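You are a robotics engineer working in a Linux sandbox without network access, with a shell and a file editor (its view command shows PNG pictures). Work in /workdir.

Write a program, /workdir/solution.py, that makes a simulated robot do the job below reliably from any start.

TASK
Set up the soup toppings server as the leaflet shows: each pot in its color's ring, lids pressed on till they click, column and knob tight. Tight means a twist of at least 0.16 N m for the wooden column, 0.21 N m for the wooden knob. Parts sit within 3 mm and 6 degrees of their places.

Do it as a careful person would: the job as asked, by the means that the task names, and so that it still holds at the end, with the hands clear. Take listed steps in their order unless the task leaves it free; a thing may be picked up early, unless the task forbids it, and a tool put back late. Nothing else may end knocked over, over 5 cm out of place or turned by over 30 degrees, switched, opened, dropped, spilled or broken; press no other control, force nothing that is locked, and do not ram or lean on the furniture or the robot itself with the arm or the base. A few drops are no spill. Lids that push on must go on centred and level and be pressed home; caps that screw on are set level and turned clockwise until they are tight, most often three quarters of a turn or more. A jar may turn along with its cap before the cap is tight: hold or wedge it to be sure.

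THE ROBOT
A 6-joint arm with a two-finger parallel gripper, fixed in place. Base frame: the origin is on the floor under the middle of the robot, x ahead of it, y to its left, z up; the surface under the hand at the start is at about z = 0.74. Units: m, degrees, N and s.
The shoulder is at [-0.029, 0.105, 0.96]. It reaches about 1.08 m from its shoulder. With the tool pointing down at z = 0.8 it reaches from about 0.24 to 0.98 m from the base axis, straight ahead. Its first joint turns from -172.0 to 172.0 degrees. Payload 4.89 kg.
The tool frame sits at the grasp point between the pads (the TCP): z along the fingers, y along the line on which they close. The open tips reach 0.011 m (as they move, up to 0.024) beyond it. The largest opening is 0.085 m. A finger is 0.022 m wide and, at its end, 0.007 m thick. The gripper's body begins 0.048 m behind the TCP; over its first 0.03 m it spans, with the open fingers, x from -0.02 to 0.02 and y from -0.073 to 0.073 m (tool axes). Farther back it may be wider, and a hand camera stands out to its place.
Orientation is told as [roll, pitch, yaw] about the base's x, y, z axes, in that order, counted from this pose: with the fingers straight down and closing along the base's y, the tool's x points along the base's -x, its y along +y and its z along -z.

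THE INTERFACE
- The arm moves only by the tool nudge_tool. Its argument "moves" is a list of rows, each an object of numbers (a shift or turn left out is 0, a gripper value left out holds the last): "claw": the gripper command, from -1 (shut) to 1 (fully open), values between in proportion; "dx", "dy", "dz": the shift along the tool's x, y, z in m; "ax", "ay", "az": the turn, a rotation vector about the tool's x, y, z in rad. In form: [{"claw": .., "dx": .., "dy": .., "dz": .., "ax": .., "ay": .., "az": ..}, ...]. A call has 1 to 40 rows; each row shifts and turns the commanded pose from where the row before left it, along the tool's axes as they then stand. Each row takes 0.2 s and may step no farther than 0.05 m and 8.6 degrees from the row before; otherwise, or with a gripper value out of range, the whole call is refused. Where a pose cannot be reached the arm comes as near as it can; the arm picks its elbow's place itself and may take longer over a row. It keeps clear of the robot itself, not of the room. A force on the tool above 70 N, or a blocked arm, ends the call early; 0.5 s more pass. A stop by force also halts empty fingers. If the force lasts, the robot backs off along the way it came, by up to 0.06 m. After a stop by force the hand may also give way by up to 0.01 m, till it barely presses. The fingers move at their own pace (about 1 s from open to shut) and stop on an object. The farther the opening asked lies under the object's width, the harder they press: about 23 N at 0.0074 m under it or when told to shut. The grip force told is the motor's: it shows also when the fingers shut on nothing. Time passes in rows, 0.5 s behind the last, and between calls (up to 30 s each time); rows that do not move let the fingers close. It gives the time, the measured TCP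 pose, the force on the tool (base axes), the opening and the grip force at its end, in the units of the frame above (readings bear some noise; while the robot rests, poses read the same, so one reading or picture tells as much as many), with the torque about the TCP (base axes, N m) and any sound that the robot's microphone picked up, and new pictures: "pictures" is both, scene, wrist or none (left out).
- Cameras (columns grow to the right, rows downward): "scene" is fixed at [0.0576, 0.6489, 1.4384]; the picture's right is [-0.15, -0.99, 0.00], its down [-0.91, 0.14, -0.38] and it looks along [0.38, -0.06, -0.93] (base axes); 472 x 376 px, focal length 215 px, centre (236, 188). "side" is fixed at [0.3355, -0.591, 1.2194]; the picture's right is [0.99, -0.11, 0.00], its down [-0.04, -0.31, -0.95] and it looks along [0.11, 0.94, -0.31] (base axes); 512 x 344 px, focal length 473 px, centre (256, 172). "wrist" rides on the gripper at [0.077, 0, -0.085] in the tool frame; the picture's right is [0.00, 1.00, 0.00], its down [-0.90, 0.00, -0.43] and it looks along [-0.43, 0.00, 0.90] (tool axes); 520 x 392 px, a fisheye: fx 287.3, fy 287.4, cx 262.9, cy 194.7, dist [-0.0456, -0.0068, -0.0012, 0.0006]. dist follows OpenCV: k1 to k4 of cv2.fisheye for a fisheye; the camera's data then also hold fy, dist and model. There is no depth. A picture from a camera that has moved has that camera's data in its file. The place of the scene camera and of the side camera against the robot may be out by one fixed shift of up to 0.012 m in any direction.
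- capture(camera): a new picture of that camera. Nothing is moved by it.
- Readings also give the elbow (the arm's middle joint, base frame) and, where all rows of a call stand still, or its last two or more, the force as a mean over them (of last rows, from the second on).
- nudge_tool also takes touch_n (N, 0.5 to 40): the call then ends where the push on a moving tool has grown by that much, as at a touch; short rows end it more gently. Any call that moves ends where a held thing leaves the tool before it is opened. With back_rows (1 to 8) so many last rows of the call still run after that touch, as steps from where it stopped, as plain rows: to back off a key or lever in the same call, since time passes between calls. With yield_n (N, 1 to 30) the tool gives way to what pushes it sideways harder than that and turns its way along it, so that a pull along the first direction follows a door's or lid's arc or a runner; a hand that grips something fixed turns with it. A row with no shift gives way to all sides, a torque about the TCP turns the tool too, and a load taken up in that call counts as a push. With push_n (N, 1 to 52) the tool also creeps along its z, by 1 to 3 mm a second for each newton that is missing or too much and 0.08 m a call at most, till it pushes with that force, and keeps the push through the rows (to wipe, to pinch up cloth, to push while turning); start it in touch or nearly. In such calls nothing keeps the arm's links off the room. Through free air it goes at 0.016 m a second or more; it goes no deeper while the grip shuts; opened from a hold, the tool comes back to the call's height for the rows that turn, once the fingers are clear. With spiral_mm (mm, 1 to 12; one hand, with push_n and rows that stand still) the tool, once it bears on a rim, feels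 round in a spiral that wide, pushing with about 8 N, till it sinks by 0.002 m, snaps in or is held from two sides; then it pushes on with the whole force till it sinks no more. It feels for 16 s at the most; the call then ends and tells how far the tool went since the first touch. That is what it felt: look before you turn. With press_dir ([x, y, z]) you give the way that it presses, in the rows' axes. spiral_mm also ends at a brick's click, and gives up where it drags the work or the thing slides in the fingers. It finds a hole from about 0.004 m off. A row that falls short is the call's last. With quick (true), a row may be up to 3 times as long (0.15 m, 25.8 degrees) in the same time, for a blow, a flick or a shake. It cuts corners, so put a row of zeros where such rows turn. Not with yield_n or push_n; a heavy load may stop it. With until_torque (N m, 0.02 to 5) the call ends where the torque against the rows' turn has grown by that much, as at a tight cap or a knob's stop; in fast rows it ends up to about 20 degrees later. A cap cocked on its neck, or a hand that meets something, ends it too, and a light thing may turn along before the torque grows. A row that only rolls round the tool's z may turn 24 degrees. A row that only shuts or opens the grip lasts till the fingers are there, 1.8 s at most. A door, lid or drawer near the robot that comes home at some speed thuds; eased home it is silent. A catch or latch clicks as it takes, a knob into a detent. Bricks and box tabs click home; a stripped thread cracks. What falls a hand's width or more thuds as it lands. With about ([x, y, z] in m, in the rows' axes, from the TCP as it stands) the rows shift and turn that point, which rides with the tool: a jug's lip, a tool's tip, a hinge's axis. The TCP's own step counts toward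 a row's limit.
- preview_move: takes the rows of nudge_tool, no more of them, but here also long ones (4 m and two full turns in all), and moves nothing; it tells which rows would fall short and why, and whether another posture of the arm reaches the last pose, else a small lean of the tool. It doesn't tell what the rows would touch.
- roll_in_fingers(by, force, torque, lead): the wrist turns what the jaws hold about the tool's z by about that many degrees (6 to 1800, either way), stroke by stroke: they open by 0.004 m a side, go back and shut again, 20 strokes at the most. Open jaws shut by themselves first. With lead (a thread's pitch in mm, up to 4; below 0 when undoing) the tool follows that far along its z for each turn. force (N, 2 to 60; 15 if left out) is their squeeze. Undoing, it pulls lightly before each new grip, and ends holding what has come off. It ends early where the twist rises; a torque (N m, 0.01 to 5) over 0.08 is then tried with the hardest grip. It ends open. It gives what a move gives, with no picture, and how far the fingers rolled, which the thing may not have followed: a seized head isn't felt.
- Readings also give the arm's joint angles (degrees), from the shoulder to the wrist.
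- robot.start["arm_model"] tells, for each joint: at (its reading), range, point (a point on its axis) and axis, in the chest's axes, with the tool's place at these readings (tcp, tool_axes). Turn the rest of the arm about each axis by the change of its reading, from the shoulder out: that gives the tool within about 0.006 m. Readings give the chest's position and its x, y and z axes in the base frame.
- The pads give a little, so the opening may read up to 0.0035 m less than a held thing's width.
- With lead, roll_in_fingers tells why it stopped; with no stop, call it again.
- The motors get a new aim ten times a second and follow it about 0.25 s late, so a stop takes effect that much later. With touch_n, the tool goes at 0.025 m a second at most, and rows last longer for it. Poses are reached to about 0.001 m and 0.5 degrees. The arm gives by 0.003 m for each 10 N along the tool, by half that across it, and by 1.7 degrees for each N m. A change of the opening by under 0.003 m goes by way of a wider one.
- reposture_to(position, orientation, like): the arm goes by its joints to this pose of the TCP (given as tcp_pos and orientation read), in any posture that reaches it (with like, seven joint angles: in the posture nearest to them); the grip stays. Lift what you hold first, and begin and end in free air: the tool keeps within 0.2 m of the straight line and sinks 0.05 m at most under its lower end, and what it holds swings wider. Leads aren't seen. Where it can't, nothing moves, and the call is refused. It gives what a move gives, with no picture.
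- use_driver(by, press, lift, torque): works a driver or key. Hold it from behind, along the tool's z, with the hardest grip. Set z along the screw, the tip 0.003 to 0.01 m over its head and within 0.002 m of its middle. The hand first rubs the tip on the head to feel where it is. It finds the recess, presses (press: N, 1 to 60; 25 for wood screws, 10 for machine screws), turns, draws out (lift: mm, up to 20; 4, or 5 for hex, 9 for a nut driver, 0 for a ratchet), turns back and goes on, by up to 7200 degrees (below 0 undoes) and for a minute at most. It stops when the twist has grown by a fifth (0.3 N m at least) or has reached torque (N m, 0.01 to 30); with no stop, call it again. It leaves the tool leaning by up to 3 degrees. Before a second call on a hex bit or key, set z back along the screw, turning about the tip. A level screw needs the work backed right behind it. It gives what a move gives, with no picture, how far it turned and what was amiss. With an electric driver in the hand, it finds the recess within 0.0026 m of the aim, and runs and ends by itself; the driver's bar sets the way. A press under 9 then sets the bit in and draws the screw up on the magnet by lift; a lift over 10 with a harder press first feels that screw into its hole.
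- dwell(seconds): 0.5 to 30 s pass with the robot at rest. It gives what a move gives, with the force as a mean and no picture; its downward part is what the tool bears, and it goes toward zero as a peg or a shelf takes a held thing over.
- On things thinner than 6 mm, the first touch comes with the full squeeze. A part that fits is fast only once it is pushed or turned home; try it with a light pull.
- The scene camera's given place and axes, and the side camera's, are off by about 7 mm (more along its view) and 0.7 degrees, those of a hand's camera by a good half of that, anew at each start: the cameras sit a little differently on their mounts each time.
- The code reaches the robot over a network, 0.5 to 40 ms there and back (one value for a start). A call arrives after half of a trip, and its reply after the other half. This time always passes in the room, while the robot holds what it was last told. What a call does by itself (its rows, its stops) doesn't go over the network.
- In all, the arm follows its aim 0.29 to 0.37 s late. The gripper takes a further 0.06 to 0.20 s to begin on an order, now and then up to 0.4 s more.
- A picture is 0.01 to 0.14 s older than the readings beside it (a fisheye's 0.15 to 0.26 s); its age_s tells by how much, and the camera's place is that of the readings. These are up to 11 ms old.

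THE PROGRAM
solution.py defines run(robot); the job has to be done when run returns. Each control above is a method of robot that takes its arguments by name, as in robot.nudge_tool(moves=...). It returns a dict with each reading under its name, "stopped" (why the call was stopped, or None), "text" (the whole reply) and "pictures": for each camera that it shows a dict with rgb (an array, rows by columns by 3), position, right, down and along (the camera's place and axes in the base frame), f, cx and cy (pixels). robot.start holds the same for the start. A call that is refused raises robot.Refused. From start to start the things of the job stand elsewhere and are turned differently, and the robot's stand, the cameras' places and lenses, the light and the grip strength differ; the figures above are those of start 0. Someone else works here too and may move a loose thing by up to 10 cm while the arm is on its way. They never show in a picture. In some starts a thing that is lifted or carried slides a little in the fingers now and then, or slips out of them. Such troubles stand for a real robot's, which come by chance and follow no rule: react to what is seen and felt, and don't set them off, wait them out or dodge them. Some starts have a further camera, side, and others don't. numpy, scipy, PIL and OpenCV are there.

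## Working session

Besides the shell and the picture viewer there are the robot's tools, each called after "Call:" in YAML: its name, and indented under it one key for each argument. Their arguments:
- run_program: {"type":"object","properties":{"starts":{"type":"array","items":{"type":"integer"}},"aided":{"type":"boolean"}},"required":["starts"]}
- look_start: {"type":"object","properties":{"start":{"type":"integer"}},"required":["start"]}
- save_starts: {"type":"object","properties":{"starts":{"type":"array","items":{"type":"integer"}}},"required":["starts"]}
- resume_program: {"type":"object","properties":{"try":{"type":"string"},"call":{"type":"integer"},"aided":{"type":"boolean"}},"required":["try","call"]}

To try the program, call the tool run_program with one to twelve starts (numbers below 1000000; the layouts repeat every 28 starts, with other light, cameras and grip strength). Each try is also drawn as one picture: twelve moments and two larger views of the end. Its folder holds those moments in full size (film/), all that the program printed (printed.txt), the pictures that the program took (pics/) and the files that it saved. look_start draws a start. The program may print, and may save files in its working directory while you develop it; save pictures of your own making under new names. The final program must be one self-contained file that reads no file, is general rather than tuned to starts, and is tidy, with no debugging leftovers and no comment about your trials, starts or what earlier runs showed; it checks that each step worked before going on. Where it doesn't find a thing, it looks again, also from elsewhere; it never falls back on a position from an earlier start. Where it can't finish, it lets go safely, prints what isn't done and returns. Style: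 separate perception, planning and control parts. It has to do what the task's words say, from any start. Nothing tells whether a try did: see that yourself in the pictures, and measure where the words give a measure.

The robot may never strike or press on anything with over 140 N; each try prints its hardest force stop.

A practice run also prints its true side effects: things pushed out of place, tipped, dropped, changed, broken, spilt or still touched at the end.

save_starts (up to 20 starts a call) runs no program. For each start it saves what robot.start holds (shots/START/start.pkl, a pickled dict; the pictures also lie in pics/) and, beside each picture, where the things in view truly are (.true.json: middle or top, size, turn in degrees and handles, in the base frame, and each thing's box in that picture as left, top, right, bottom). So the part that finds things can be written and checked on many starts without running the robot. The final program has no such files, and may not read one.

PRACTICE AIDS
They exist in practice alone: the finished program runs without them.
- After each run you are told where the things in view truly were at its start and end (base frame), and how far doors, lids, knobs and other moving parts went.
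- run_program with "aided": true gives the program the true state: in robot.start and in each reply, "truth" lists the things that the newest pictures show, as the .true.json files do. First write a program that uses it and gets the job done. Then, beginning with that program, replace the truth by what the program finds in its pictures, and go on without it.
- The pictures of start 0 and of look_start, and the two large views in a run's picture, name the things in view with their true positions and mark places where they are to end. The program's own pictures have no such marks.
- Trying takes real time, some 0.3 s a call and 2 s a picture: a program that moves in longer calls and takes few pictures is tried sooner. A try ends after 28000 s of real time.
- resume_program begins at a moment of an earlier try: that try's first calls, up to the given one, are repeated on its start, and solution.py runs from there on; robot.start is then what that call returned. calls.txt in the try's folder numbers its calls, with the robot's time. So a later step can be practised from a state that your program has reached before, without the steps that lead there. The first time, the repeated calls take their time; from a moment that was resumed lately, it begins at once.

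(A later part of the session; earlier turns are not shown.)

Call:
run_program:
  starts: [2,7,9,12,16,19,23,27]
  aided: true

```text
start 2: the program ran to its end; ended at 1293 s after 633 calls; force stops 0; side effects: none; picture: runs/035_start2/film.png
truly, at the start (base frame, m): marble server middle [0.509, 0.487, 0.765], turned -144.0 degrees; cheese pot middle [0.169, 0.859, 0.764], turned 53.0 degrees; chives pot middle [0.121, 0.465, 0.764], turned 111.0 degrees; bacon pot middle [0.26, 0.711, 0.772], turned -72.0 degrees; croutons pot middle [0.088, 0.734, 0.764], turned 75.0 degrees; carrot pot middle [0.27, 0.334, 0.764], turned -73.0 degrees; onion pot middle [0.297, 0.58, 0.772], turned 19.0 degrees; topping spoon middle [0.29, 0.792, 0.806], turned -45.0 degrees; topping spoon middle [0.35, 0.732, 0.806], turned -45.0 degrees; topping spoon middle [0.41, 0.672, 0.806], turned -45.0 degrees; cracker dish middle [0.355, 0.253, 0.751], turned 21.0 degrees; pot lid middle [0.662, 0.211, 0.754], turned 143.0 degrees; pot lid middle [0.894, 0.379, 0.746], turned 99.0 degrees; pot lid middle [0.842, 0.11, 0.746], turned 153.0 degrees; pot lid middle [0.606, 0.116, 0.751], turned -165.0 degrees; pot lid middle [0.638, -0.001, 0.746], turned 106.0 degrees
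truly, at the end (base frame, m): marble server middle [0.509, 0.487, 0.765], turned -144.0 degrees; cheese pot middle [0.449, 0.443, 0.786], turned -8.0 degrees; chives pot middle [0.516, 0.413, 0.786], turned 169.0 degrees; bacon pot middle [0.575, 0.456, 0.786], turned 4.0 degrees; croutons pot middle [0.567, 0.53, 0.786], turned -143.0 degrees; carrot pot middle [0.501, 0.559, 0.786], turned -145.0 degrees; onion pot middle [0.442, 0.517, 0.786], turned -147.0 degrees; topping spoon middle [0.29, 0.792, 0.806], turned -45.0 degrees; topping spoon middle [0.35, 0.732, 0.806], turned -45.0 degrees; topping spoon middle [0.41, 0.672, 0.806], turned -45.0 degrees; cracker dish middle [0.355, 0.253, 0.751], turned 21.0 degrees; pot lid middle [0.575, 0.456, 0.808], turned 105.0 degrees; pot lid middle [0.501, 0.559, 0.808], turned 91.0 degrees; pot lid middle [0.516, 0.413, 0.808], turned -176.0 degrees; pot lid middle [0.449, 0.443, 0.808], turned -111.0 degrees; pot lid middle [0.567, 0.53, 0.808], turned 135.0 degrees
#88 The green pot is not where it was; looking for it.
#114 Dropped green pot 12/16 r=0.09
#194 Dropped yellow pot 24/30 r=0.10
#315 Dropped red pot 10/15 r=0.02
#421 Dropped lid 14/17 r=0.11
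#471 Dropped lid 10/13 r=0.09
#546 Dropped lid 7/10 r=0.10
#597 Dropped lid 8/14 r=0.14
calls 633 pics 186 cpu 188 wall 900 mem 579

start 7: the program ran to its end; ended at 1645 s after 816 calls; force stops 0; side effects: none; picture: runs/035_start7/film.png
truly, at the start (base frame, m): marble server middle [0.412, 0.505, 0.765], turned -43.0 degrees; cheese pot middle [0.1, 0.825, 0.769], turned 10.0 degrees; chives pot middle [0.054, 0.701, 0.772], turned -41.0 degrees; bacon pot middle [0.199, 0.424, 0.764], turned 106.0 degrees; croutons pot middle [0.177, 0.709, 0.772], turned -70.0 degrees; carrot pot middle [0.342, 0.891, 0.764], turned 60.0 degrees; onion pot middle [-0.078, 0.681, 0.764], turned 49.0 degrees; topping spoon middle [0.219, 0.863, 0.806], turned -45.0 degrees; topping spoon middle [0.279, 0.803, 0.806], turned -45.0 degrees; topping spoon middle [0.339, 0.743, 0.806], turned -45.0 degrees; cracker dish middle [0.654, 0.456, 0.759], turned -10.0 degrees; pot lid middle [0.36, 0.25, 0.746], turned -42.0 degrees; pot lid middle [0.685, 0.093, 0.746], turned 102.0 degrees; pot lid middle [0.555, 0.078, 0.746], turned 25.0 degrees; pot lid middle [0.559, 0.345, 0.754], turned -132.0 degrees; pot lid middle [0.314, 0.337, 0.746], turned 63.0 degrees
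truly, at the end (base frame, m): marble server middle [0.412, 0.505, 0.765], turned -43.0 degrees; cheese pot middle [0.466, 0.454, 0.786], turned -45.0 degrees; chives pot middle [0.484, 0.526, 0.786], turned 10.0 degrees; bacon pot middle [0.43, 0.576, 0.786], turned -44.0 degrees; croutons pot middle [0.359, 0.555, 0.786], turned -48.0 degrees; carrot pot middle [0.346, 0.645, 0.764], turned 45.0 degrees; onion pot middle [0.396, 0.433, 0.786], turned 109.0 degrees; topping spoon middle [0.219, 0.863, 0.806], turned -45.0 degrees; topping spoon middle [0.279, 0.803, 0.806], turned -45.0 degrees; topping spoon middle [0.339, 0.743, 0.806], turned -45.0 degrees; cracker dish middle [0.654, 0.456, 0.759], turned -10.0 degrees; pot lid middle [0.466, 0.454, 0.808], turned -83.0 degrees; pot lid middle [0.43, 0.576, 0.808], turned 141.0 degrees; pot lid middle [0.396, 0.433, 0.808], turned 62.0 degrees; pot lid middle [0.359, 0.555, 0.808], turned -30.0 degrees; pot lid middle [0.484, 0.526, 0.808], turned 75.0 degrees
#69 Dropped purple pot 13/17 r=0.09
#167 Dropped red pot 9/24 r=0.12
#209 The yellow pot is not where it was; looking for it.
#237 Dropped yellow pot 13/19 r=0.05
#282 Moved yellow pot True
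#314 Dropped orange pot 15/20 r=0.08
#365 Gave up: the orange pot is not to be seen
#376 Dropped lid 4/10 r=0.09
#444 Dropped lid 6/11 r=0.04
#704 Dropped lid 12/17 r=0.08
#759 Dropped lid 5/9 r=0.12
calls 816 pics 242 cpu 222 wall 1088 mem 556

start 9: the program ran to its end; ended at 1304 s after 685 calls; force stops 0; side effects: none; picture: runs/035_start9/film.png
truly, at the start (base frame, m): marble server middle [0.427, 0.593, 0.765], turned -45.0 degrees; cheese pot middle [0.218, 0.857, 0.772], turned 72.0 degrees; chives pot middle [0.327, 0.74, 0.772], turned -33.0 degrees; bacon pot middle [0.253, 0.531, 0.764], turned -52.0 degrees; croutons pot middle [0.115, 0.883, 0.772], turned 62.0 degrees; carrot pot middle [0.359, 0.959, 0.764], turned 33.0 degrees; onion pot middle [0.174, 0.778, 0.772], turned 92.0 degrees; topping spoon middle [0.219, 0.933, 0.806], turned -45.0 degrees; topping spoon middle [0.279, 0.873, 0.806], turned -45.0 degrees; topping spoon middle [0.339, 0.813, 0.806], turned -45.0 degrees; cracker dish middle [0.804, 0.535, 0.751], turned -63.0 degrees; pot lid middle [0.499, 0.396, 0.754], turned 56.0 degrees; pot lid middle [0.56, 0.279, 0.754], turned 80.0 degrees; pot lid middle [0.809, 0.362, 0.751], turned 19.0 degrees; pot lid middle [0.648, 0.349, 0.754], turned -50.0 degrees; pot lid middle [0.408, 0.257, 0.746], turned 104.0 degrees
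truly, at the end (base frame, m): marble server middle [0.427, 0.593, 0.765], turned -45.0 degrees; cheese pot middle [0.479, 0.54, 0.786], turned -159.0 degrees; chives pot middle [0.499, 0.612, 0.786], turned 168.0 degrees; bacon pot middle [0.447, 0.663, 0.786], turned -72.0 degrees; croutons pot middle [0.376, 0.646, 0.786], turned -40.0 degrees; carrot pot middle [0.357, 0.573, 0.786], turned -49.0 degrees; onion pot middle [0.407, 0.523, 0.786], turned 11.0 degrees; topping spoon middle [0.219, 0.933, 0.806], turned -45.0 degrees; topping spoon middle [0.279, 0.873, 0.806], turned -45.0 degrees; topping spoon middle [0.339, 0.813, 0.806], turned -45.0 degrees; cracker dish middle [0.804, 0.535, 0.751], turned -63.0 degrees; pot lid middle [0.447, 0.663, 0.808], turned 80.0 degrees; pot lid middle [0.479, 0.54, 0.808], turned 61.0 degrees; pot lid middle [0.357, 0.573, 0.808], turned -30.0 degrees; pot lid middle [0.376, 0.646, 0.808], turned -27.0 degrees; pot lid middle [0.407, 0.523, 0.808], turned 139.0 degrees
#47 Dropped purple pot 14/20 r=0.07
#146 Dropped yellow pot 9/20 r=0.13
#305 Dropped red pot 5/10 r=0.05
#367 Dropped orange pot 9/16 r=0.14
#456 Dropped lid 7/10 r=0.11
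#517 Dropped lid 3/7 r=0.13
#593 Dropped lid 12/19 r=0.09
calls 685 pics 160 cpu 158 wall 849 mem 531

start 12: the program ran to its end; ended at 1427 s after 715 calls; force stops 0; side effects: none; picture: runs/035_start12/film.png
truly, at the start (base frame, m): marble server middle [0.356, 0.531, 0.765], turned -50.0 degrees; cheese pot middle [-0.061, 0.533, 0.764], turned 175.0 degrees; chives pot middle [0.165, 0.755, 0.772], turned 10.0 degrees; bacon pot middle [0.039, 0.58, 0.764], turned -145.0 degrees; croutons pot middle [0.12, 0.676, 0.772], turned 62.0 degrees; carrot pot middle [0.288, 0.851, 0.764], turned 64.0 degrees; onion pot middle [-0.106, 0.783, 0.764], turned -60.0 degrees; topping spoon middle [0.148, 0.863, 0.806], turned -45.0 degrees; topping spoon middle [0.209, 0.803, 0.806], turned -45.0 degrees; topping spoon middle [0.269, 0.742, 0.806], turned -45.0 degrees; cracker dish middle [0.555, 0.421, 0.759], turned -45.0 degrees; pot lid middle [0.402, 0.331, 0.754], turned -39.0 degrees; pot lid middle [0.151, 0.415, 0.746], turned -160.0 degrees; pot lid middle [0.723, 0.358, 0.751], turned -92.0 degrees; pot lid middle [0.302, 0.285, 0.746], turned -100.0 degrees; pot lid middle [0.497, 0.091, 0.746], turned -98.0 degrees
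truly, at the end (base frame, m): marble server middle [0.356, 0.531, 0.765], turned -50.0 degrees; cheese pot middle [0.404, 0.474, 0.786], turned -71.0 degrees; chives pot middle [0.428, 0.543, 0.786], turned -176.0 degrees; bacon pot middle [0.381, 0.6, 0.786], turned -49.0 degrees; croutons pot middle [0.309, 0.587, 0.786], turned -49.0 degrees; carrot pot middle [0.284, 0.517, 0.786], turned -50.0 degrees; onion pot middle [0.331, 0.463, 0.786], turned 49.0 degrees; topping spoon middle [0.148, 0.863, 0.806], turned -45.0 degrees; topping spoon middle [0.209, 0.803, 0.806], turned -45.0 degrees; topping spoon middle [0.269, 0.742, 0.806], turned -45.0 degrees; cracker dish middle [0.555, 0.421, 0.759], turned -45.0 degrees; pot lid middle [0.331, 0.463, 0.808], turned -9.0 degrees; pot lid middle [0.309, 0.587, 0.808], turned -170.0 degrees; pot lid middle [0.428, 0.543, 0.808], turned -63.0 degrees; pot lid middle [0.404, 0.474, 0.808], turned -107.0 degrees; pot lid middle [0.071, 0.586, 0.768], turned -77.0 degrees
#47 Dropped purple pot 14/17 r=0.07
#181 Dropped orange pot 15/21 r=0.11
#230 Dropped green pot 12/16 r=0.04
#293 Moved green pot True
#397 Dropped lid 6/9 r=0.09
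#453 Dropped lid 13/17 r=0.04
#554 Moved lid False
#600 Gave up: the lid is not to be seen
#650 Dropped lid 7/10 r=0.11
calls 715 pics 205 cpu 220 wall 1004 mem 570

start 16: the program ran to its end; ended at 1840 s after 860 calls; force stops 0; side effects: none; picture: runs/035_start16/film.png
truly, at the start (base frame, m): marble server middle [0.562, 0.467, 0.765], turned -48.0 degrees; cheese pot middle [0.405, 0.693, 0.772], turned -68.0 degrees; chives pot middle [0.312, 0.396, 0.764], turned 101.0 degrees; bacon pot middle [0.4, 0.304, 0.764], turned -108.0 degrees; croutons pot middle [0.191, 0.476, 0.764], turned -138.0 degrees; carrot pot middle [0.144, 0.656, 0.764], turned -143.0 degrees; onion pot middle [0.286, 0.63, 0.772], turned 146.0 degrees; topping spoon middle [0.384, 0.799, 0.806], turned -43.0 degrees; topping spoon middle [0.447, 0.741, 0.806], turned -43.0 degrees; topping spoon middle [0.509, 0.683, 0.806], turned -43.0 degrees; cracker dish middle [0.767, 0.35, 0.759], turned -45.0 degrees; pot lid middle [0.493, 0.238, 0.746], turned 34.0 degrees; pot lid middle [0.931, 0.148, 0.746], turned 69.0 degrees; pot lid middle [0.641, 0.044, 0.746], turned 78.0 degrees; pot lid middle [0.831, 0.109, 0.752], turned -27.0 degrees; pot lid middle [0.793, 0.19, 0.754], turned -128.0 degrees
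truly, at the end (base frame, m): marble server middle [0.562, 0.467, 0.765], turned -48.0 degrees; cheese pot middle [0.61, 0.413, 0.786], turned -87.0 degrees; chives pot middle [0.633, 0.482, 0.786], turned 159.0 degrees; bacon pot middle [0.584, 0.536, 0.786], turned 89.0 degrees; croutons pot middle [0.512, 0.52, 0.786], turned -47.0 degrees; carrot pot middle [0.49, 0.451, 0.786], turned 106.0 degrees; onion pot middle [0.54, 0.397, 0.786], turned -52.0 degrees; topping spoon middle [0.384, 0.799, 0.806], turned -43.0 degrees; topping spoon middle [0.447, 0.741, 0.806], turned -43.0 degrees; topping spoon middle [0.509, 0.683, 0.806], turned -43.0 degrees; cracker dish middle [0.767, 0.35, 0.759], turned -45.0 degrees; pot lid middle [0.54, 0.397, 0.808], turned 85.0 degrees; pot lid middle [0.584, 0.536, 0.808], turned 135.0 degrees; pot lid middle [0.512, 0.52, 0.808], turned 120.0 degrees; pot lid middle [0.49, 0.451, 0.808], turned 25.0 degrees; pot lid middle [0.633, 0.482, 0.808], turned 92.0 degrees
#39 The orange pot is not where it was; looking for it.
#65 Dropped orange pot 13/18 r=0.14
#143 Dropped green pot 10/24 r=0.11
#255 Dropped blue pot 13/18 r=0.12
#301 Dropped red pot 7/12 r=0.03
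#363 Dropped yellow pot 9/13 r=0.03
#388 Moved yellow pot False
#412 Moved yellow pot False
#480 Moved yellow pot True
#534 The lid is not where it was; looking for it.
#579 Dropped lid 8/12 r=0.12
#712 Dropped lid 14/18 r=0.04
#805 Dropped lid 8/11 r=0.10
calls 860 pics 254 cpu 251 wall 1172 mem 547

start 19: the program ran to its end; ended at 1474 s after 715 calls; force stops 0; side effects: none; picture: runs/035_start19/film.png
truly, at the start (base frame, m): marble server middle [0.61, 0.13, 0.765], turned -90.0 degrees; cheese pot middle [0.827, 0.434, 0.764], turned -6.0 degrees; chives pot middle [0.783, 0.587, 0.764], turned -82.0 degrees; bacon pot middle [0.409, 0.16, 0.764], turned -48.0 degrees; croutons pot middle [0.604, 0.298, 0.772], turned -122.0 degrees; carrot pot middle [0.513, 0.569, 0.768], turned -60.0 degrees; onion pot middle [0.485, 0.419, 0.772], turned -44.0 degrees; topping spoon middle [0.715, 0.505, 0.806], turned -90.0 degrees; topping spoon middle [0.715, 0.42, 0.806], turned -90.0 degrees; topping spoon middle [0.715, 0.335, 0.806], turned -90.0 degrees; cracker dish middle [0.745, -0.066, 0.759], turned -8.0 degrees; pot lid middle [0.478, -0.366, 0.746], turned 111.0 degrees; pot lid middle [0.625, -0.243, 0.754], turned 178.0 degrees; pot lid middle [0.424, 0.019, 0.746], turned -96.0 degrees; pot lid middle [0.593, -0.077, 0.754], turned -90.0 degrees; pot lid middle [0.457, -0.183, 0.75], turned 19.0 degrees
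truly, at the end (base frame, m): marble server middle [0.61, 0.13, 0.765], turned -90.0 degrees; cheese pot middle [0.609, 0.057, 0.786], turned -91.0 degrees; chives pot middle [0.672, 0.093, 0.786], turned 144.0 degrees; bacon pot middle [0.673, 0.167, 0.786], turned -97.0 degrees; croutons pot middle [0.611, 0.203, 0.786], turned -86.0 degrees; carrot pot middle [0.546, 0.166, 0.786], turned -90.0 degrees; onion pot middle [0.546, 0.094, 0.786], turned -117.0 degrees; topping spoon middle [0.715, 0.505, 0.806], turned -90.0 degrees; topping spoon middle [0.715, 0.42, 0.806], turned -90.0 degrees; topping spoon middle [0.715, 0.335, 0.806], turned -90.0 degrees; cracker dish middle [0.745, -0.066, 0.759], turned -8.0 degrees; pot lid middle [0.611, 0.203, 0.808], turned 172.0 degrees; pot lid middle [0.673, 0.167, 0.808], turned -142.0 degrees; pot lid middle [0.546, 0.166, 0.808], turned -71.0 degrees; pot lid middle [0.546, 0.094, 0.808], turned -97.0 degrees; pot lid middle [0.609, 0.057, 0.808], turned 73.0 degrees
#72 Dropped yellow pot 11/17 r=0.08
#120 Dropped purple pot 9/13 r=0.07
#227 Dropped red pot 7/11 r=0.04
#289 Moved red pot True
#326 Dropped green pot 14/18 r=0.08
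#394 Moved green pot True
#430 Dropped lid 4/8 r=0.11
#482 Dropped lid 7/11 r=0.14
#539 The lid is not where it was; looking for it.
#566 Dropped lid 8/11 r=0.09
calls 715 pics 202 cpu 185 wall 959 mem 481

start 23: the program ran to its end; ended at 1378 s after 698 calls; force stops 0; side effects: none; picture: runs/035_start23/film.png
truly, at the start (base frame, m): marble server middle [0.331, 0.454, 0.765], turned 37.0 degrees; cheese pot middle [0.173, 0.697, 0.772], turned -45.0 degrees; chives pot middle [0.079, 0.874, 0.764], turned -70.0 degrees; bacon pot middle [0.073, 0.55, 0.764], turned 21.0 degrees; croutons pot middle [0.167, 0.592, 0.772], turned 0.0 degrees; carrot pot middle [0.178, 0.927, 0.764], turned -90.0 degrees; onion pot middle [-0.008, 0.718, 0.769], turned -96.0 degrees; topping spoon middle [0.184, 0.827, 0.806], turned -45.0 degrees; topping spoon middle [0.244, 0.767, 0.806], turned -45.0 degrees; topping spoon middle [0.304, 0.707, 0.806], turned -45.0 degrees; cracker dish middle [0.591, 0.41, 0.759], turned 32.0 degrees; pot lid middle [0.381, 0.205, 0.746], turned 168.0 degrees; pot lid middle [0.793, 0.468, 0.746], turned 177.0 degrees; pot lid middle [0.564, 0.256, 0.754], turned -134.0 degrees; pot lid middle [0.478, 0.335, 0.754], turned 161.0 degrees; pot lid middle [0.665, 0.188, 0.754], turned 128.0 degrees
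truly, at the end (base frame, m): marble server middle [0.331, 0.454, 0.765], turned 37.0 degrees; cheese pot middle [0.39, 0.498, 0.786], turned 41.0 degrees; chives pot middle [0.321, 0.526, 0.786], turned 49.0 degrees; bacon pot middle [0.263, 0.482, 0.786], turned -134.0 degrees; croutons pot middle [0.274, 0.41, 0.786], turned 33.0 degrees; carrot pot middle [0.34, 0.382, 0.786], turned 134.0 degrees; onion pot middle [0.399, 0.425, 0.786], turned 35.0 degrees; topping spoon middle [0.184, 0.827, 0.806], turned -45.0 degrees; topping spoon middle [0.244, 0.767, 0.806], turned -45.0 degrees; topping spoon middle [0.304, 0.707, 0.806], turned -45.0 degrees; cracker dish middle [0.591, 0.41, 0.759], turned 32.0 degrees; pot lid middle [0.34, 0.382, 0.808], turned -164.0 degrees; pot lid middle [0.321, 0.526, 0.808], turned -169.0 degrees; pot lid middle [0.263, 0.482, 0.808], turned -87.0 degrees; pot lid middle [0.399, 0.425, 0.808], turned 167.0 degrees; pot lid middle [0.274, 0.41, 0.808], turned -148.0 degrees
#45 Dropped red pot 6/9 r=0.11
#138 Dropped green pot 15/19 r=0.10
#267 Dropped orange pot 18/27 r=0.06
#339 Dropped purple pot 25/30 r=0.03
#416 Dropped lid 12/15 r=0.07
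#470 Dropped lid 10/15 r=0.11
calls 698 pics 172 cpu 162 wall 907 mem 527

start 27: the program ran to its end; ended at 1212 s after 695 calls; force stops 0; side effects: none; picture: runs/035_start27/film.png
truly, at the start (base frame, m): marble server middle [0.491, 0.443, 0.765], turned -50.0 degrees; cheese pot middle [0.3, 0.631, 0.772], turned -150.0 degrees; chives pot middle [0.073, 0.554, 0.764], turned -123.0 degrees; bacon pot middle [0.195, 0.709, 0.772], turned -41.0 degrees; croutons pot middle [0.221, 0.418, 0.764], turned 0.0 degrees; carrot pot middle [0.119, 0.617, 0.77], turned 16.0 degrees; onion pot middle [0.412, 0.831, 0.764], turned -152.0 degrees; topping spoon middle [0.29, 0.792, 0.806], turned -45.0 degrees; topping spoon middle [0.35, 0.732, 0.806], turned -45.0 degrees; topping spoon middle [0.41, 0.672, 0.806], turned -45.0 degrees; cracker dish middle [0.731, 0.383, 0.759], turned 31.0 degrees; pot lid middle [0.509, 0.129, 0.746], turned 104.0 degrees; pot lid middle [0.911, 0.431, 0.746], turned -159.0 degrees; pot lid middle [0.642, 0.175, 0.754], turned 100.0 degrees; pot lid middle [0.408, 0.205, 0.746], turned -47.0 degrees; pot lid middle [0.595, 0.278, 0.754], turned -81.0 degrees
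truly, at the end (base frame, m): marble server middle [0.491, 0.443, 0.765], turned -50.0 degrees; cheese pot middle [0.538, 0.387, 0.786], turned -52.0 degrees; chives pot middle [0.563, 0.455, 0.786], turned -149.0 degrees; bacon pot middle [0.516, 0.511, 0.786], turned -50.0 degrees; croutons pot middle [0.444, 0.499, 0.786], turned -53.0 degrees; carrot pot middle [0.419, 0.43, 0.786], turned -52.0 degrees; onion pot middle [0.554, 0.639, 0.765], turned -122.0 degrees; topping spoon middle [0.29, 0.792, 0.806], turned -45.0 degrees; topping spoon middle [0.35, 0.732, 0.806], turned -45.0 degrees; topping spoon middle [0.41, 0.672, 0.806], turned -45.0 degrees; cracker dish middle [0.731, 0.383, 0.759], turned 31.0 degrees; pot lid middle [0.419, 0.43, 0.808], turned 147.0 degrees; pot lid middle [0.911, 0.431, 0.746], turned -159.0 degrees; pot lid middle [0.516, 0.511, 0.808], turned 130.0 degrees; pot lid middle [0.444, 0.499, 0.808], turned -29.0 degrees; pot lid middle [0.538, 0.387, 0.808], turned -97.0 degrees
#45 Dropped green pot 26/39 r=0.09
#290 Dropped orange pot 8/12 r=0.13
#347 Dropped yellow pot 21/35 r=0.05
#459 Dropped purple pot 16/21 r=0.02
#498 Gave up: the purple pot is not to be seen
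#530 Dropped lid 7/11 r=0.10
#584 Dropped lid 4/7 r=0.10
#657 Dropped lid 5/11 r=0.11
calls 695 pics 150 cpu 135 wall 787 mem 517
```

```bash
cd /workdir; wc -l src/*.py; cat build.sh; cat var.sh; cat src/c_parts.py
```

```text
    23 src/a_head.py
   224 src/b_geometry.py
   178 src/c_parts.py
   260 src/d_camera.py
   741 src/e_find.py
   164 src/f_fallen.py
    89 src/g_kinematics.py
   406 src/h_planner.py
   126 src/i_control.py
   219 src/k_lookout.py
   511 src/m_task.py
  2941 total
#!/bin/bash
# plain build: drops the print("UPPERCASE", ...) development lines
cd /workdir; cat src/[a-z]_*.py > sol.py; grep -vE '^\s*print\("[A-Z]+", ' sol.py > solution.py; python3 -m py_compile solution.py
#!/bin/bash
# usage: var.sh "NEAR=0.17; LIDS=6; RATE=dict(pot=.5,lid=.5,column=1,dish=1,knob=1,spoon=1)"
cd /workdir; ./dbg.sh; echo "$1" >> solution.py
cat variant.py >> solution.py; python3 -m py_compile solution.py


# ======================================================================================
# The parts and the scene
# ======================================================================================

# The server's frame lies in the middle of its top, with x toward the yellow ring.
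# In the leaflet the pots' labels face its -y, and the spoons' bowls spread along its x.
TABLE_GUESS = 0.74
TABLE_DEPTH, TABLE_WIDTH = 0.80, 1.32
WALL_GAP = 0.05    # walls may stand this near the table's back and sides
BOARD = 0.008
SLAB_HEIGHT = 0.022
SLAB = Shape([(0, -22), (113, -22), (113, -1), (112.2, 0), (0, 0)], rims=[3], sides=[])
STUD = Shape([(0, 0), (2.5, 0), (2.5, 10), (0, 10)], rims=[], sides=[])
RING = tube(26, 29.3, 10)
SOCKET = tube(6.2, 8.5, 28, rims=[2, 3])
RING_PLACES = [shift(*0.0732 * heading(60 * i)) for i in range(6)]
SOCKET_PLACES = [shift(*0.0982 * heading(90 + 120 * i)) for i in range(3)]
SERVER = body_of(SLAB) + body_of(STUD) + [(RING, p) for p in RING_PLACES] + [(SOCKET, p) for p in SOCKET_PLACES]
HUES = {"yellow": 42, "green": 112, "red": 359, "blue": 216, "orange": 22, "purple": 288}

# Each part's frame lies in the middle of its foot.
SHAPES = {
    "pot": Shape([(0, 0), (25, 0), (24.9, 46.2), (22.6, 47.5), (22.6, 42), (0, 42)], rims=[1, 2, 3], sides=[1]),
    "lid": Shape([(26, 0), (29.3, 0), (29.3, 1), (29.3, 9), (28.5, 9.7), (17.5, 9.7), (17.5, 8), (26, 8)],
                 rims=[2, 4, 5], sides=[2]),
    "column": Shape([(0, 0), (12, 0), (12, 105), (2.5, 105), (2.5, 121), (0, 121)], rims=[1, 2, 4]),
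    "dish": Shape([(3.3, 0), (34, 0), (50.2, 22), (46, 22), (30, 4), (3.3, 4)], rims=[2, 5], sides=[]),
    "knob": Shape([(0, 0), (9, 0), (9, 20), (14, 27), (14, 41), (9, 46), (0, 46)], rims=[1, 3, 4, 5]),
    "spoon": Shape([(0, 0), (4.4, 0), (4.4, 66), (2, 68), (2, 84), (11.5, 93), (11.5, 106), (0, 115)],
                   rims=[1], sides=[1, 3], opaque=False),
}
# Seen from above, a spoon that lies shows its bowl's full width.
FLAT_SPOON = Shape([(0, 0), (4.4, 0), (4.4, 66), (2, 68), (2, 85), (6.3, 88), (9.3, 93), (10.6, 98), (10.6, 103),
                    (9.3, 108), (6.3, 112.5), (0, 115.3)], rims=[1], sides=[1, 3, 4, 5, 6, 7, 8, 9, 10], opaque=False)
COUNTS = {"pot": 6, "lid": 6, "dish": 1, "column": 1, "spoon": 3, "knob": 1}
RING_PLAY = 0.001
LID_SEAT = 0.0402
STACK_SEATS = {"column": 0.0, "dish": 0.105, "knob": 0.109}
THREAD_PITCH = 0.001
HOLDER = tube(6.3, 8.8, 28, rims=[1, 2, 3], sides=[1])
LABEL_ARC = 118.0
SPOON_SHOULDER = 0.068
BOWL = Bowl((0, -2.3, 100.3), (11, 4.1, 15))

# The leaflet's frame lies in the middle of its lower edge, with x pointing behind it.
LEAFLET_WIDTH, LEAFLET_LENGTH = 0.42, 0.305
LEAFLET_SLOPE = turn("y", 29.0)[:3, 2]


@dataclasses.dataclass(eq=False)
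class Part:
    kind: str
    pose: np.ndarray
    colour: str = ""
    tints: np.ndarray = None    # how well a pot matched each colour when it was first seen
    views: list = dataclasses.field(default_factory=list)
    match: float = 0.0
    in_holder: bool = False
    placed: bool = False
    strayed: bool = False    # it has been found elsewhere, and may be either way up
    perched: bool = False    # it rests on or against another thing, at any slant

    @property
    def name(self):
        return f"{self.colour} {self.kind}".strip()

    @property
    def shape(self):
        return SHAPES[self.kind]

    @property
    def body(self):
        if self.kind == "spoon" and lean_of(self.pose) > 20:
            return body_of(FLAT_SPOON)
        return body_of(self.shape) + (body_of(HOLDER) if self.in_holder else [])

    @property
    def middle(self):
        return apply(self.pose, self.shape.height / 2 * UP)

    @property
    def lowest(self):
        return apply(self.pose, self.shape.core)[:, 2].min()

    @property
    def lying(self):
        return lean_of(self.pose) > 45

    @property
    def upside_down(self):
        return tilt_of(self.pose) > 135


@dataclasses.dataclass
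class Scene:
    """What is known of the things on the table."""
    server: np.ndarray
    leaflet: np.ndarray = None
    parts: list = dataclasses.field(default_factory=list)
    holders: list = dataclasses.field(default_factory=list)      # where spoons have been taken from
    clearings: list = dataclasses.field(default_factory=list)    # where broad parts have stood level
    table_top: np.ndarray = None

    @property
    def table(self):
        return self.server[2, 3] - SLAB_HEIGHT

    def all_of(self, kind):
        return [part for part in self.parts if part.kind == kind]

    def loose(self, kind):
        return [part for part in self.all_of(kind) if not part.placed]

    def missing(self):
        """How many parts of each kind are not yet known."""
        counts = {kind: count - len(self.all_of(kind)) for kind, count in COUNTS.items()}
        return {kind: count for kind, count in counts.items() if count}

    def move_server(self, pose):
        for part in self.parts:
            if part.placed:
                part.pose = pose @ inverse(self.server) @ part.pose
        self.server = pose

    def vacate(self, part):
        """Notes that the part is gone from its place, which is now free."""
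        if part.in_holder:
            self.holders.append(part.pose)
        elif part.shape.radius > 0.02 and lean_of(part.pose) < 1 and part.lowest < self.table + BOARD + 0.002:
            self.clearings.append(shift(*part.pose[:2, 3], part.lowest))
        part.in_holder, part.placed, part.perched, part.views = False, False, False, []

    def solids(self, without=None):
        found = solids_of(SERVER, self.server)
        for part in self.parts:
            if part is not without:
                found += solids_of(part.body, part.pose)
        return found + [(HOLDER, pose) for pose in self.holders]

    def distance(self, points, without=None):
        """How far points are from the nearest known thing."""
        gaps = [shape.distance(apply(inverse(pose), points)) for shape, pose in self.solids(without)]
        return np.min(gaps + [self.leaflet_distance(points)], axis=0)

    def edge_distance(self, points, front=False):
        """How far points are inside the table's back and side edges and, if asked, its front edge."""
        if self.table_top is None:
            return np.full(points.shape[:-1], np.inf)
        x, y, _ = np.moveaxis(apply(inverse(self.table_top), points), -1, 0)
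        return np.minimum(TABLE_DEPTH / 2 - (np.abs(x) if front else x), TABLE_WIDTH / 2 - np.abs(y))

    def leaflet_distance(self, points):
        """How far points are from the leaflet, which stands like a tent."""
        if self.leaflet is None:
            return np.full(points.shape[:-1], np.inf)
        x, y, z = np.moveaxis(apply(inverse(self.leaflet), points), -1, 0)
        back, _, top = LEAFLET_LENGTH * LEAFLET_SLOPE
        face = (np.abs(x - back) - back) * LEAFLET_SLOPE[2] + z * LEAFLET_SLOPE[0]
        return np.hypot(np.maximum(np.maximum(face, z - top), 0), np.maximum(np.abs(y) - LEAFLET_WIDTH / 2, 0))


def fingertip_reach(opening):
    """How far the fingertips stand beyond the TCP; they advance as the linkage closes."""
    return float(np.interp(opening, [0, 0.024, 0.049, 0.058, 0.07, 0.085],
                           [0.0243, 0.0240, 0.0212, 0.0193, 0.0162, 0.0108]))


def gripper_boxes(opening):
    """Boxes (low corner, high corner) in the tool frame that cover what the gripper hides."""
    half, tip = opening / 2, fingertip_reach(opening)
    boxes = [((-0.038, -0.04, -0.14), (0.038, 0.04, -0.095)), ((-0.021, -0.073, -0.095), (0.021, 0.073, -0.05))]
    for y0, y1, x, z0, z1 in ((half + 0.0005, half + 0.009, 0.012, tip - 0.04, tip + 0.001),
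                              (half + 0.002, half + 0.016, 0.012, tip - 0.04, tip - 0.006),
                              (half * 0.7, half + 0.033, 0.017, -0.06, tip - 0.038)):
        boxes += [((-x, y0, z0), (x, y1, z1)), ((-x, -y1, z0), (x, -y0, z1))]
    return np.array(boxes)
```

```bash
cd /workdir; cat src/f_fallen.py
```

```text
# ======================================================================================
# Perception: a part that has come down on or against other things
# ======================================================================================

def surface_of(solids):
    return np.concatenate([apply(pose, shape.skin(0.0015)) for shape, pose in solids])


def depth_of(solids, view):
    """How far the solids are from the camera at each pixel; 1 m where there is none."""
    points, depth = surface_of(solids), np.ones(view.rgb.shape[:2], np.float32)
    points = points[view.in_picture(view.project(points))]
    columns, rows = np.round(view.project(points)).astype(int).T
    np.minimum.at(depth, (rows, columns), np.linalg.norm(points - view.eye, axis=1))
    return minimum_filter(depth, 3)


class Landing:
    """A grid over the place where a part may have come down."""

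    CELL = 0.003
    HALF = 0.18
    DEPTH = 0.2

    def __init__(self, centre, table):
        self.corner = np.r_[centre[:2] - self.HALF, table]
        self.size = (np.array([2 * self.HALF, 2 * self.HALF, self.DEPTH]) / self.CELL).astype(int)

    def cells_of(self, points):
        return np.round((points - self.corner) / self.CELL).astype(int)

    def relief(self, solids, border):
        """The height of the solids, or else of the table, over each cell and over a border of more cells."""
        heights = np.full(self.size[:2] + 2 * border, self.corner[2] + BOARD / 2, np.float32)
        points = surface_of(solids)
        cells = self.cells_of(points)[:, :2] + border
        inside = ((cells >= 0) & (cells < heights.shape)).all(axis=1)
        np.maximum.at(heights, tuple(cells[inside].T), points[inside, 2])
        return heights

    def rests(self, shape, solids):
        """The poses in which the shape can rest: turned a little any way, its middle would lie higher.

        They come as pairs, the upright one first: a stance with its middle at the origin, and the middle's places.
        """
        border = int(np.hypot(shape.radius, shape.height / 2) / self.CELL) + 2
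        heights, (rows, cols) = self.relief(solids, border), self.size[:2]
        step = 10 if shape.stubby else 6
        stances = np.array([[turn("z", yaw) @ turn("y", tilt) @ shift(z=-shape.height / 2)
                             for yaw in range(0, 360, step)] for tilt in range(0, 181, step)])
        levels = np.zeros(stances.shape[:2] + (rows, cols), np.float32)
        for index in np.ndindex(stances.shape[:2]):
            points = apply(stances[index], shape.skin(self.CELL))
            points = points[np.argsort(points[:, 2])]
            cells = np.trunc(points[:, :2] / self.CELL).astype(int) + border
            for k in np.unique(cells @ (2 * border, 1), return_index=True)[1]:
                i, j = cells[k]
                np.maximum(levels[index], heights[i:i + rows, j:j + cols] - np.float32(points[k, 2]), out=levels[index])
        lowest = minimum_filter(levels, (3, 3, 1, 1), mode=("nearest", "wrap", "nearest", "nearest"))
        resting = levels < lowest + 0.0007
        resting[[0, -1], 1:] = False
        for index in np.ndindex(stances.shape[:2]):
            xy = self.corner[:2] + np.argwhere(resting[index]) * self.CELL
            yield stances[index], np.c_[xy, levels[index][resting[index]]]

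    def volume(self, views, images, solids):
        """For each cell of the space over the grid, the mean of the images' values in the views that show it."""
        points = self.corner + np.indices(self.size).transpose(1, 2, 3, 0) * self.CELL
        total = count = 0
        for view, image in zip(views, images):
            layers = np.dstack([image, view.free, depth_of(solids, view)])
            values, seen, depth = np.moveaxis(view.sample(view.project(points), layers), -1, 0)
            seen = seen * (np.linalg.norm(points - view.eye, axis=-1) < depth + 0.01)
            total, count = total + values * seen, count + seen
        return total / (count + 0.5)

    def mean_at(self, volume, points):
        return volume[tuple(np.moveaxis(np.clip(self.cells_of(points), 0, self.size - 1), -1, 0))].mean(axis=-1)


def evenly(values, count):
    return values[np.linspace(0, len(values) - 1, count).astype(int)]


@functools.cache
def outlines(shape):
    """The shape's visible edge points and tangents, as seen from its +x side, every ten degrees from above to below."""
    found = []
    for angle in range(0, 181, 10):
        eye = shape.height / 2 * UP + 0.3 * turn("y", angle)[:3, 2]
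        points, tangents, outward = shape.edges(eye, 0.002)
        shown = ~shape.hides(points + 0.0005 * outward, eye)
        found.append((evenly(points[shown], 32), evenly(tangents[shown], 32)))
    return np.array(found)


def strange_edges(view, solids):
    """The picture's edge directions, blurred, without the edges of the known solids."""
    strange = view.free.copy()
    for x, y in np.round(view.project(visible_edges(solids, np.eye(4), view, spacing=0.001)[0])).astype(int):
        cv2.circle(strange, (x, y), 2, 0, -1)
    return cv2.GaussianBlur(edge_directions(np.log(view.image + 30), 0.03) * strange[..., None], (0, 0), 1.5)


def outline_votes(shape, middles, axes, view, edges):
    """For each place and axis of the shape, how much of its outline runs along the edges."""
    rays = unit(view.eye - middles)
    cosine = np.sum(rays * axes, axis=1)
    toward = unit(rays - cosine[:, None] * axes)
    turned = np.stack([toward, np.cross(axes, toward), axes], axis=1)
    seen = outlines(shape)[np.round(np.degrees(np.arccos(np.clip(cosine, -1, 1))) / 10).astype(int)]
    points = middles[:, None] + (seen[:, 0] - shape.height / 2 * UP) @ turned
    pixels = view.project(points)
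    x, y = np.moveaxis(unit(view.project(points + 1e-4 * seen[:, 1] @ turned) - pixels), -1, 0)
    straight, diagonal = np.moveaxis(view.sample(pixels, edges), -1, 0)
    return np.mean(straight * (y * y - x * x) - diagonal * 2 * x * y, axis=1)


def best_outlined(shape, rests, views, edges, count):
    """The poses that suit the views' edges best; the rests' rows hold a middle, an axis and how its colour suits."""
    rows = np.concatenate(rests)
    rows = rows[np.argsort(-rows[:, 6])[:200000]]
    middles, axes, score = rows[:, :3], rows[:, 3:6], np.zeros(len(rows))
    for (view, image), first in itertools.product(zip(views, edges), range(0, len(rows), 5000)):
        some = slice(first, first + 5000)
        score[some] += outline_votes(shape, middles[some], axes[some], view, image) * rows[some, 6]
    poses = []
    while len(poses) < count and score.max(initial=0) > 0:
        best = np.argmax(score)
        poses.append(along(middles[best], axes[best]) @ shift(z=-shape.height / 2))
        score[(np.linalg.norm(middles - middles[best], axis=1) < 0.01) & (axes @ axes[best] > 0.9)] = 0
    return poses


def spot_fallen(part, views, centre, scene, count):
    """Rough poses in which the part can rest near the centre, and which suit the pictures."""
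    shape, others, landing = part.shape, scene.solids(part), Landing(centre, scene.table)
    colours = [tint(view.image, part.colour) if part.colour else LOOKS[part.kind].surface(view) for view in views]
    volume, skin = landing.volume(views, np.float32(colours), others), evenly(shape.skin(landing.CELL), 23)
    rests = []
    for stance, middles in landing.rests(shape, others):
        middles = middles[scene.leaflet_distance(middles) > 0.018]
        colour = landing.mean_at(volume, middles[:, None] + apply(stance, skin))
        if part.kind == "spoon" and not rests:
            colour[:] = 1    # upright, it mirrors the wood, so its colour tells nothing
        rests.append(np.c_[middles, np.tile(stance[:3, 2], (len(middles), 1)), colour][colour > 0.1])
    edges = [strange_edges(view, others) for view in views]
    if part.kind != "spoon":
        return best_outlined(shape, rests, views, edges, count)
    return best_outlined(FLAT_SPOON, rests[1:], views, edges, count) + best_outlined(shape, rests[:1], views, edges, 2)


def perches(part, views, centre, scene):
    """The part as it may rest on or against the known things near the centre, the likeliest guess first."""
    found = []
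    for pose in spot_fallen(part, views, centre, scene, 16):
        guess = Part(part.kind, pose, part.colour, strayed=True, perched=True)
        guess = measure(guess, best_views(guess, views, 6), scene, part)
        print("PERCH", np.round(apply(pose, part.shape.height / 2 * UP), 3), round(tilt_of(pose)), np.round(guess.middle, 3), round(tilt_of(guess.pose)), round(guess.match, 2), is_at_rest(guess, scene, part))
        if guess.match > 0.85 * LOOKS[part.kind].match and is_at_rest(guess, scene, part):
            found.append(guess)
    return coloured_like(part, distinct(found), scene)
```

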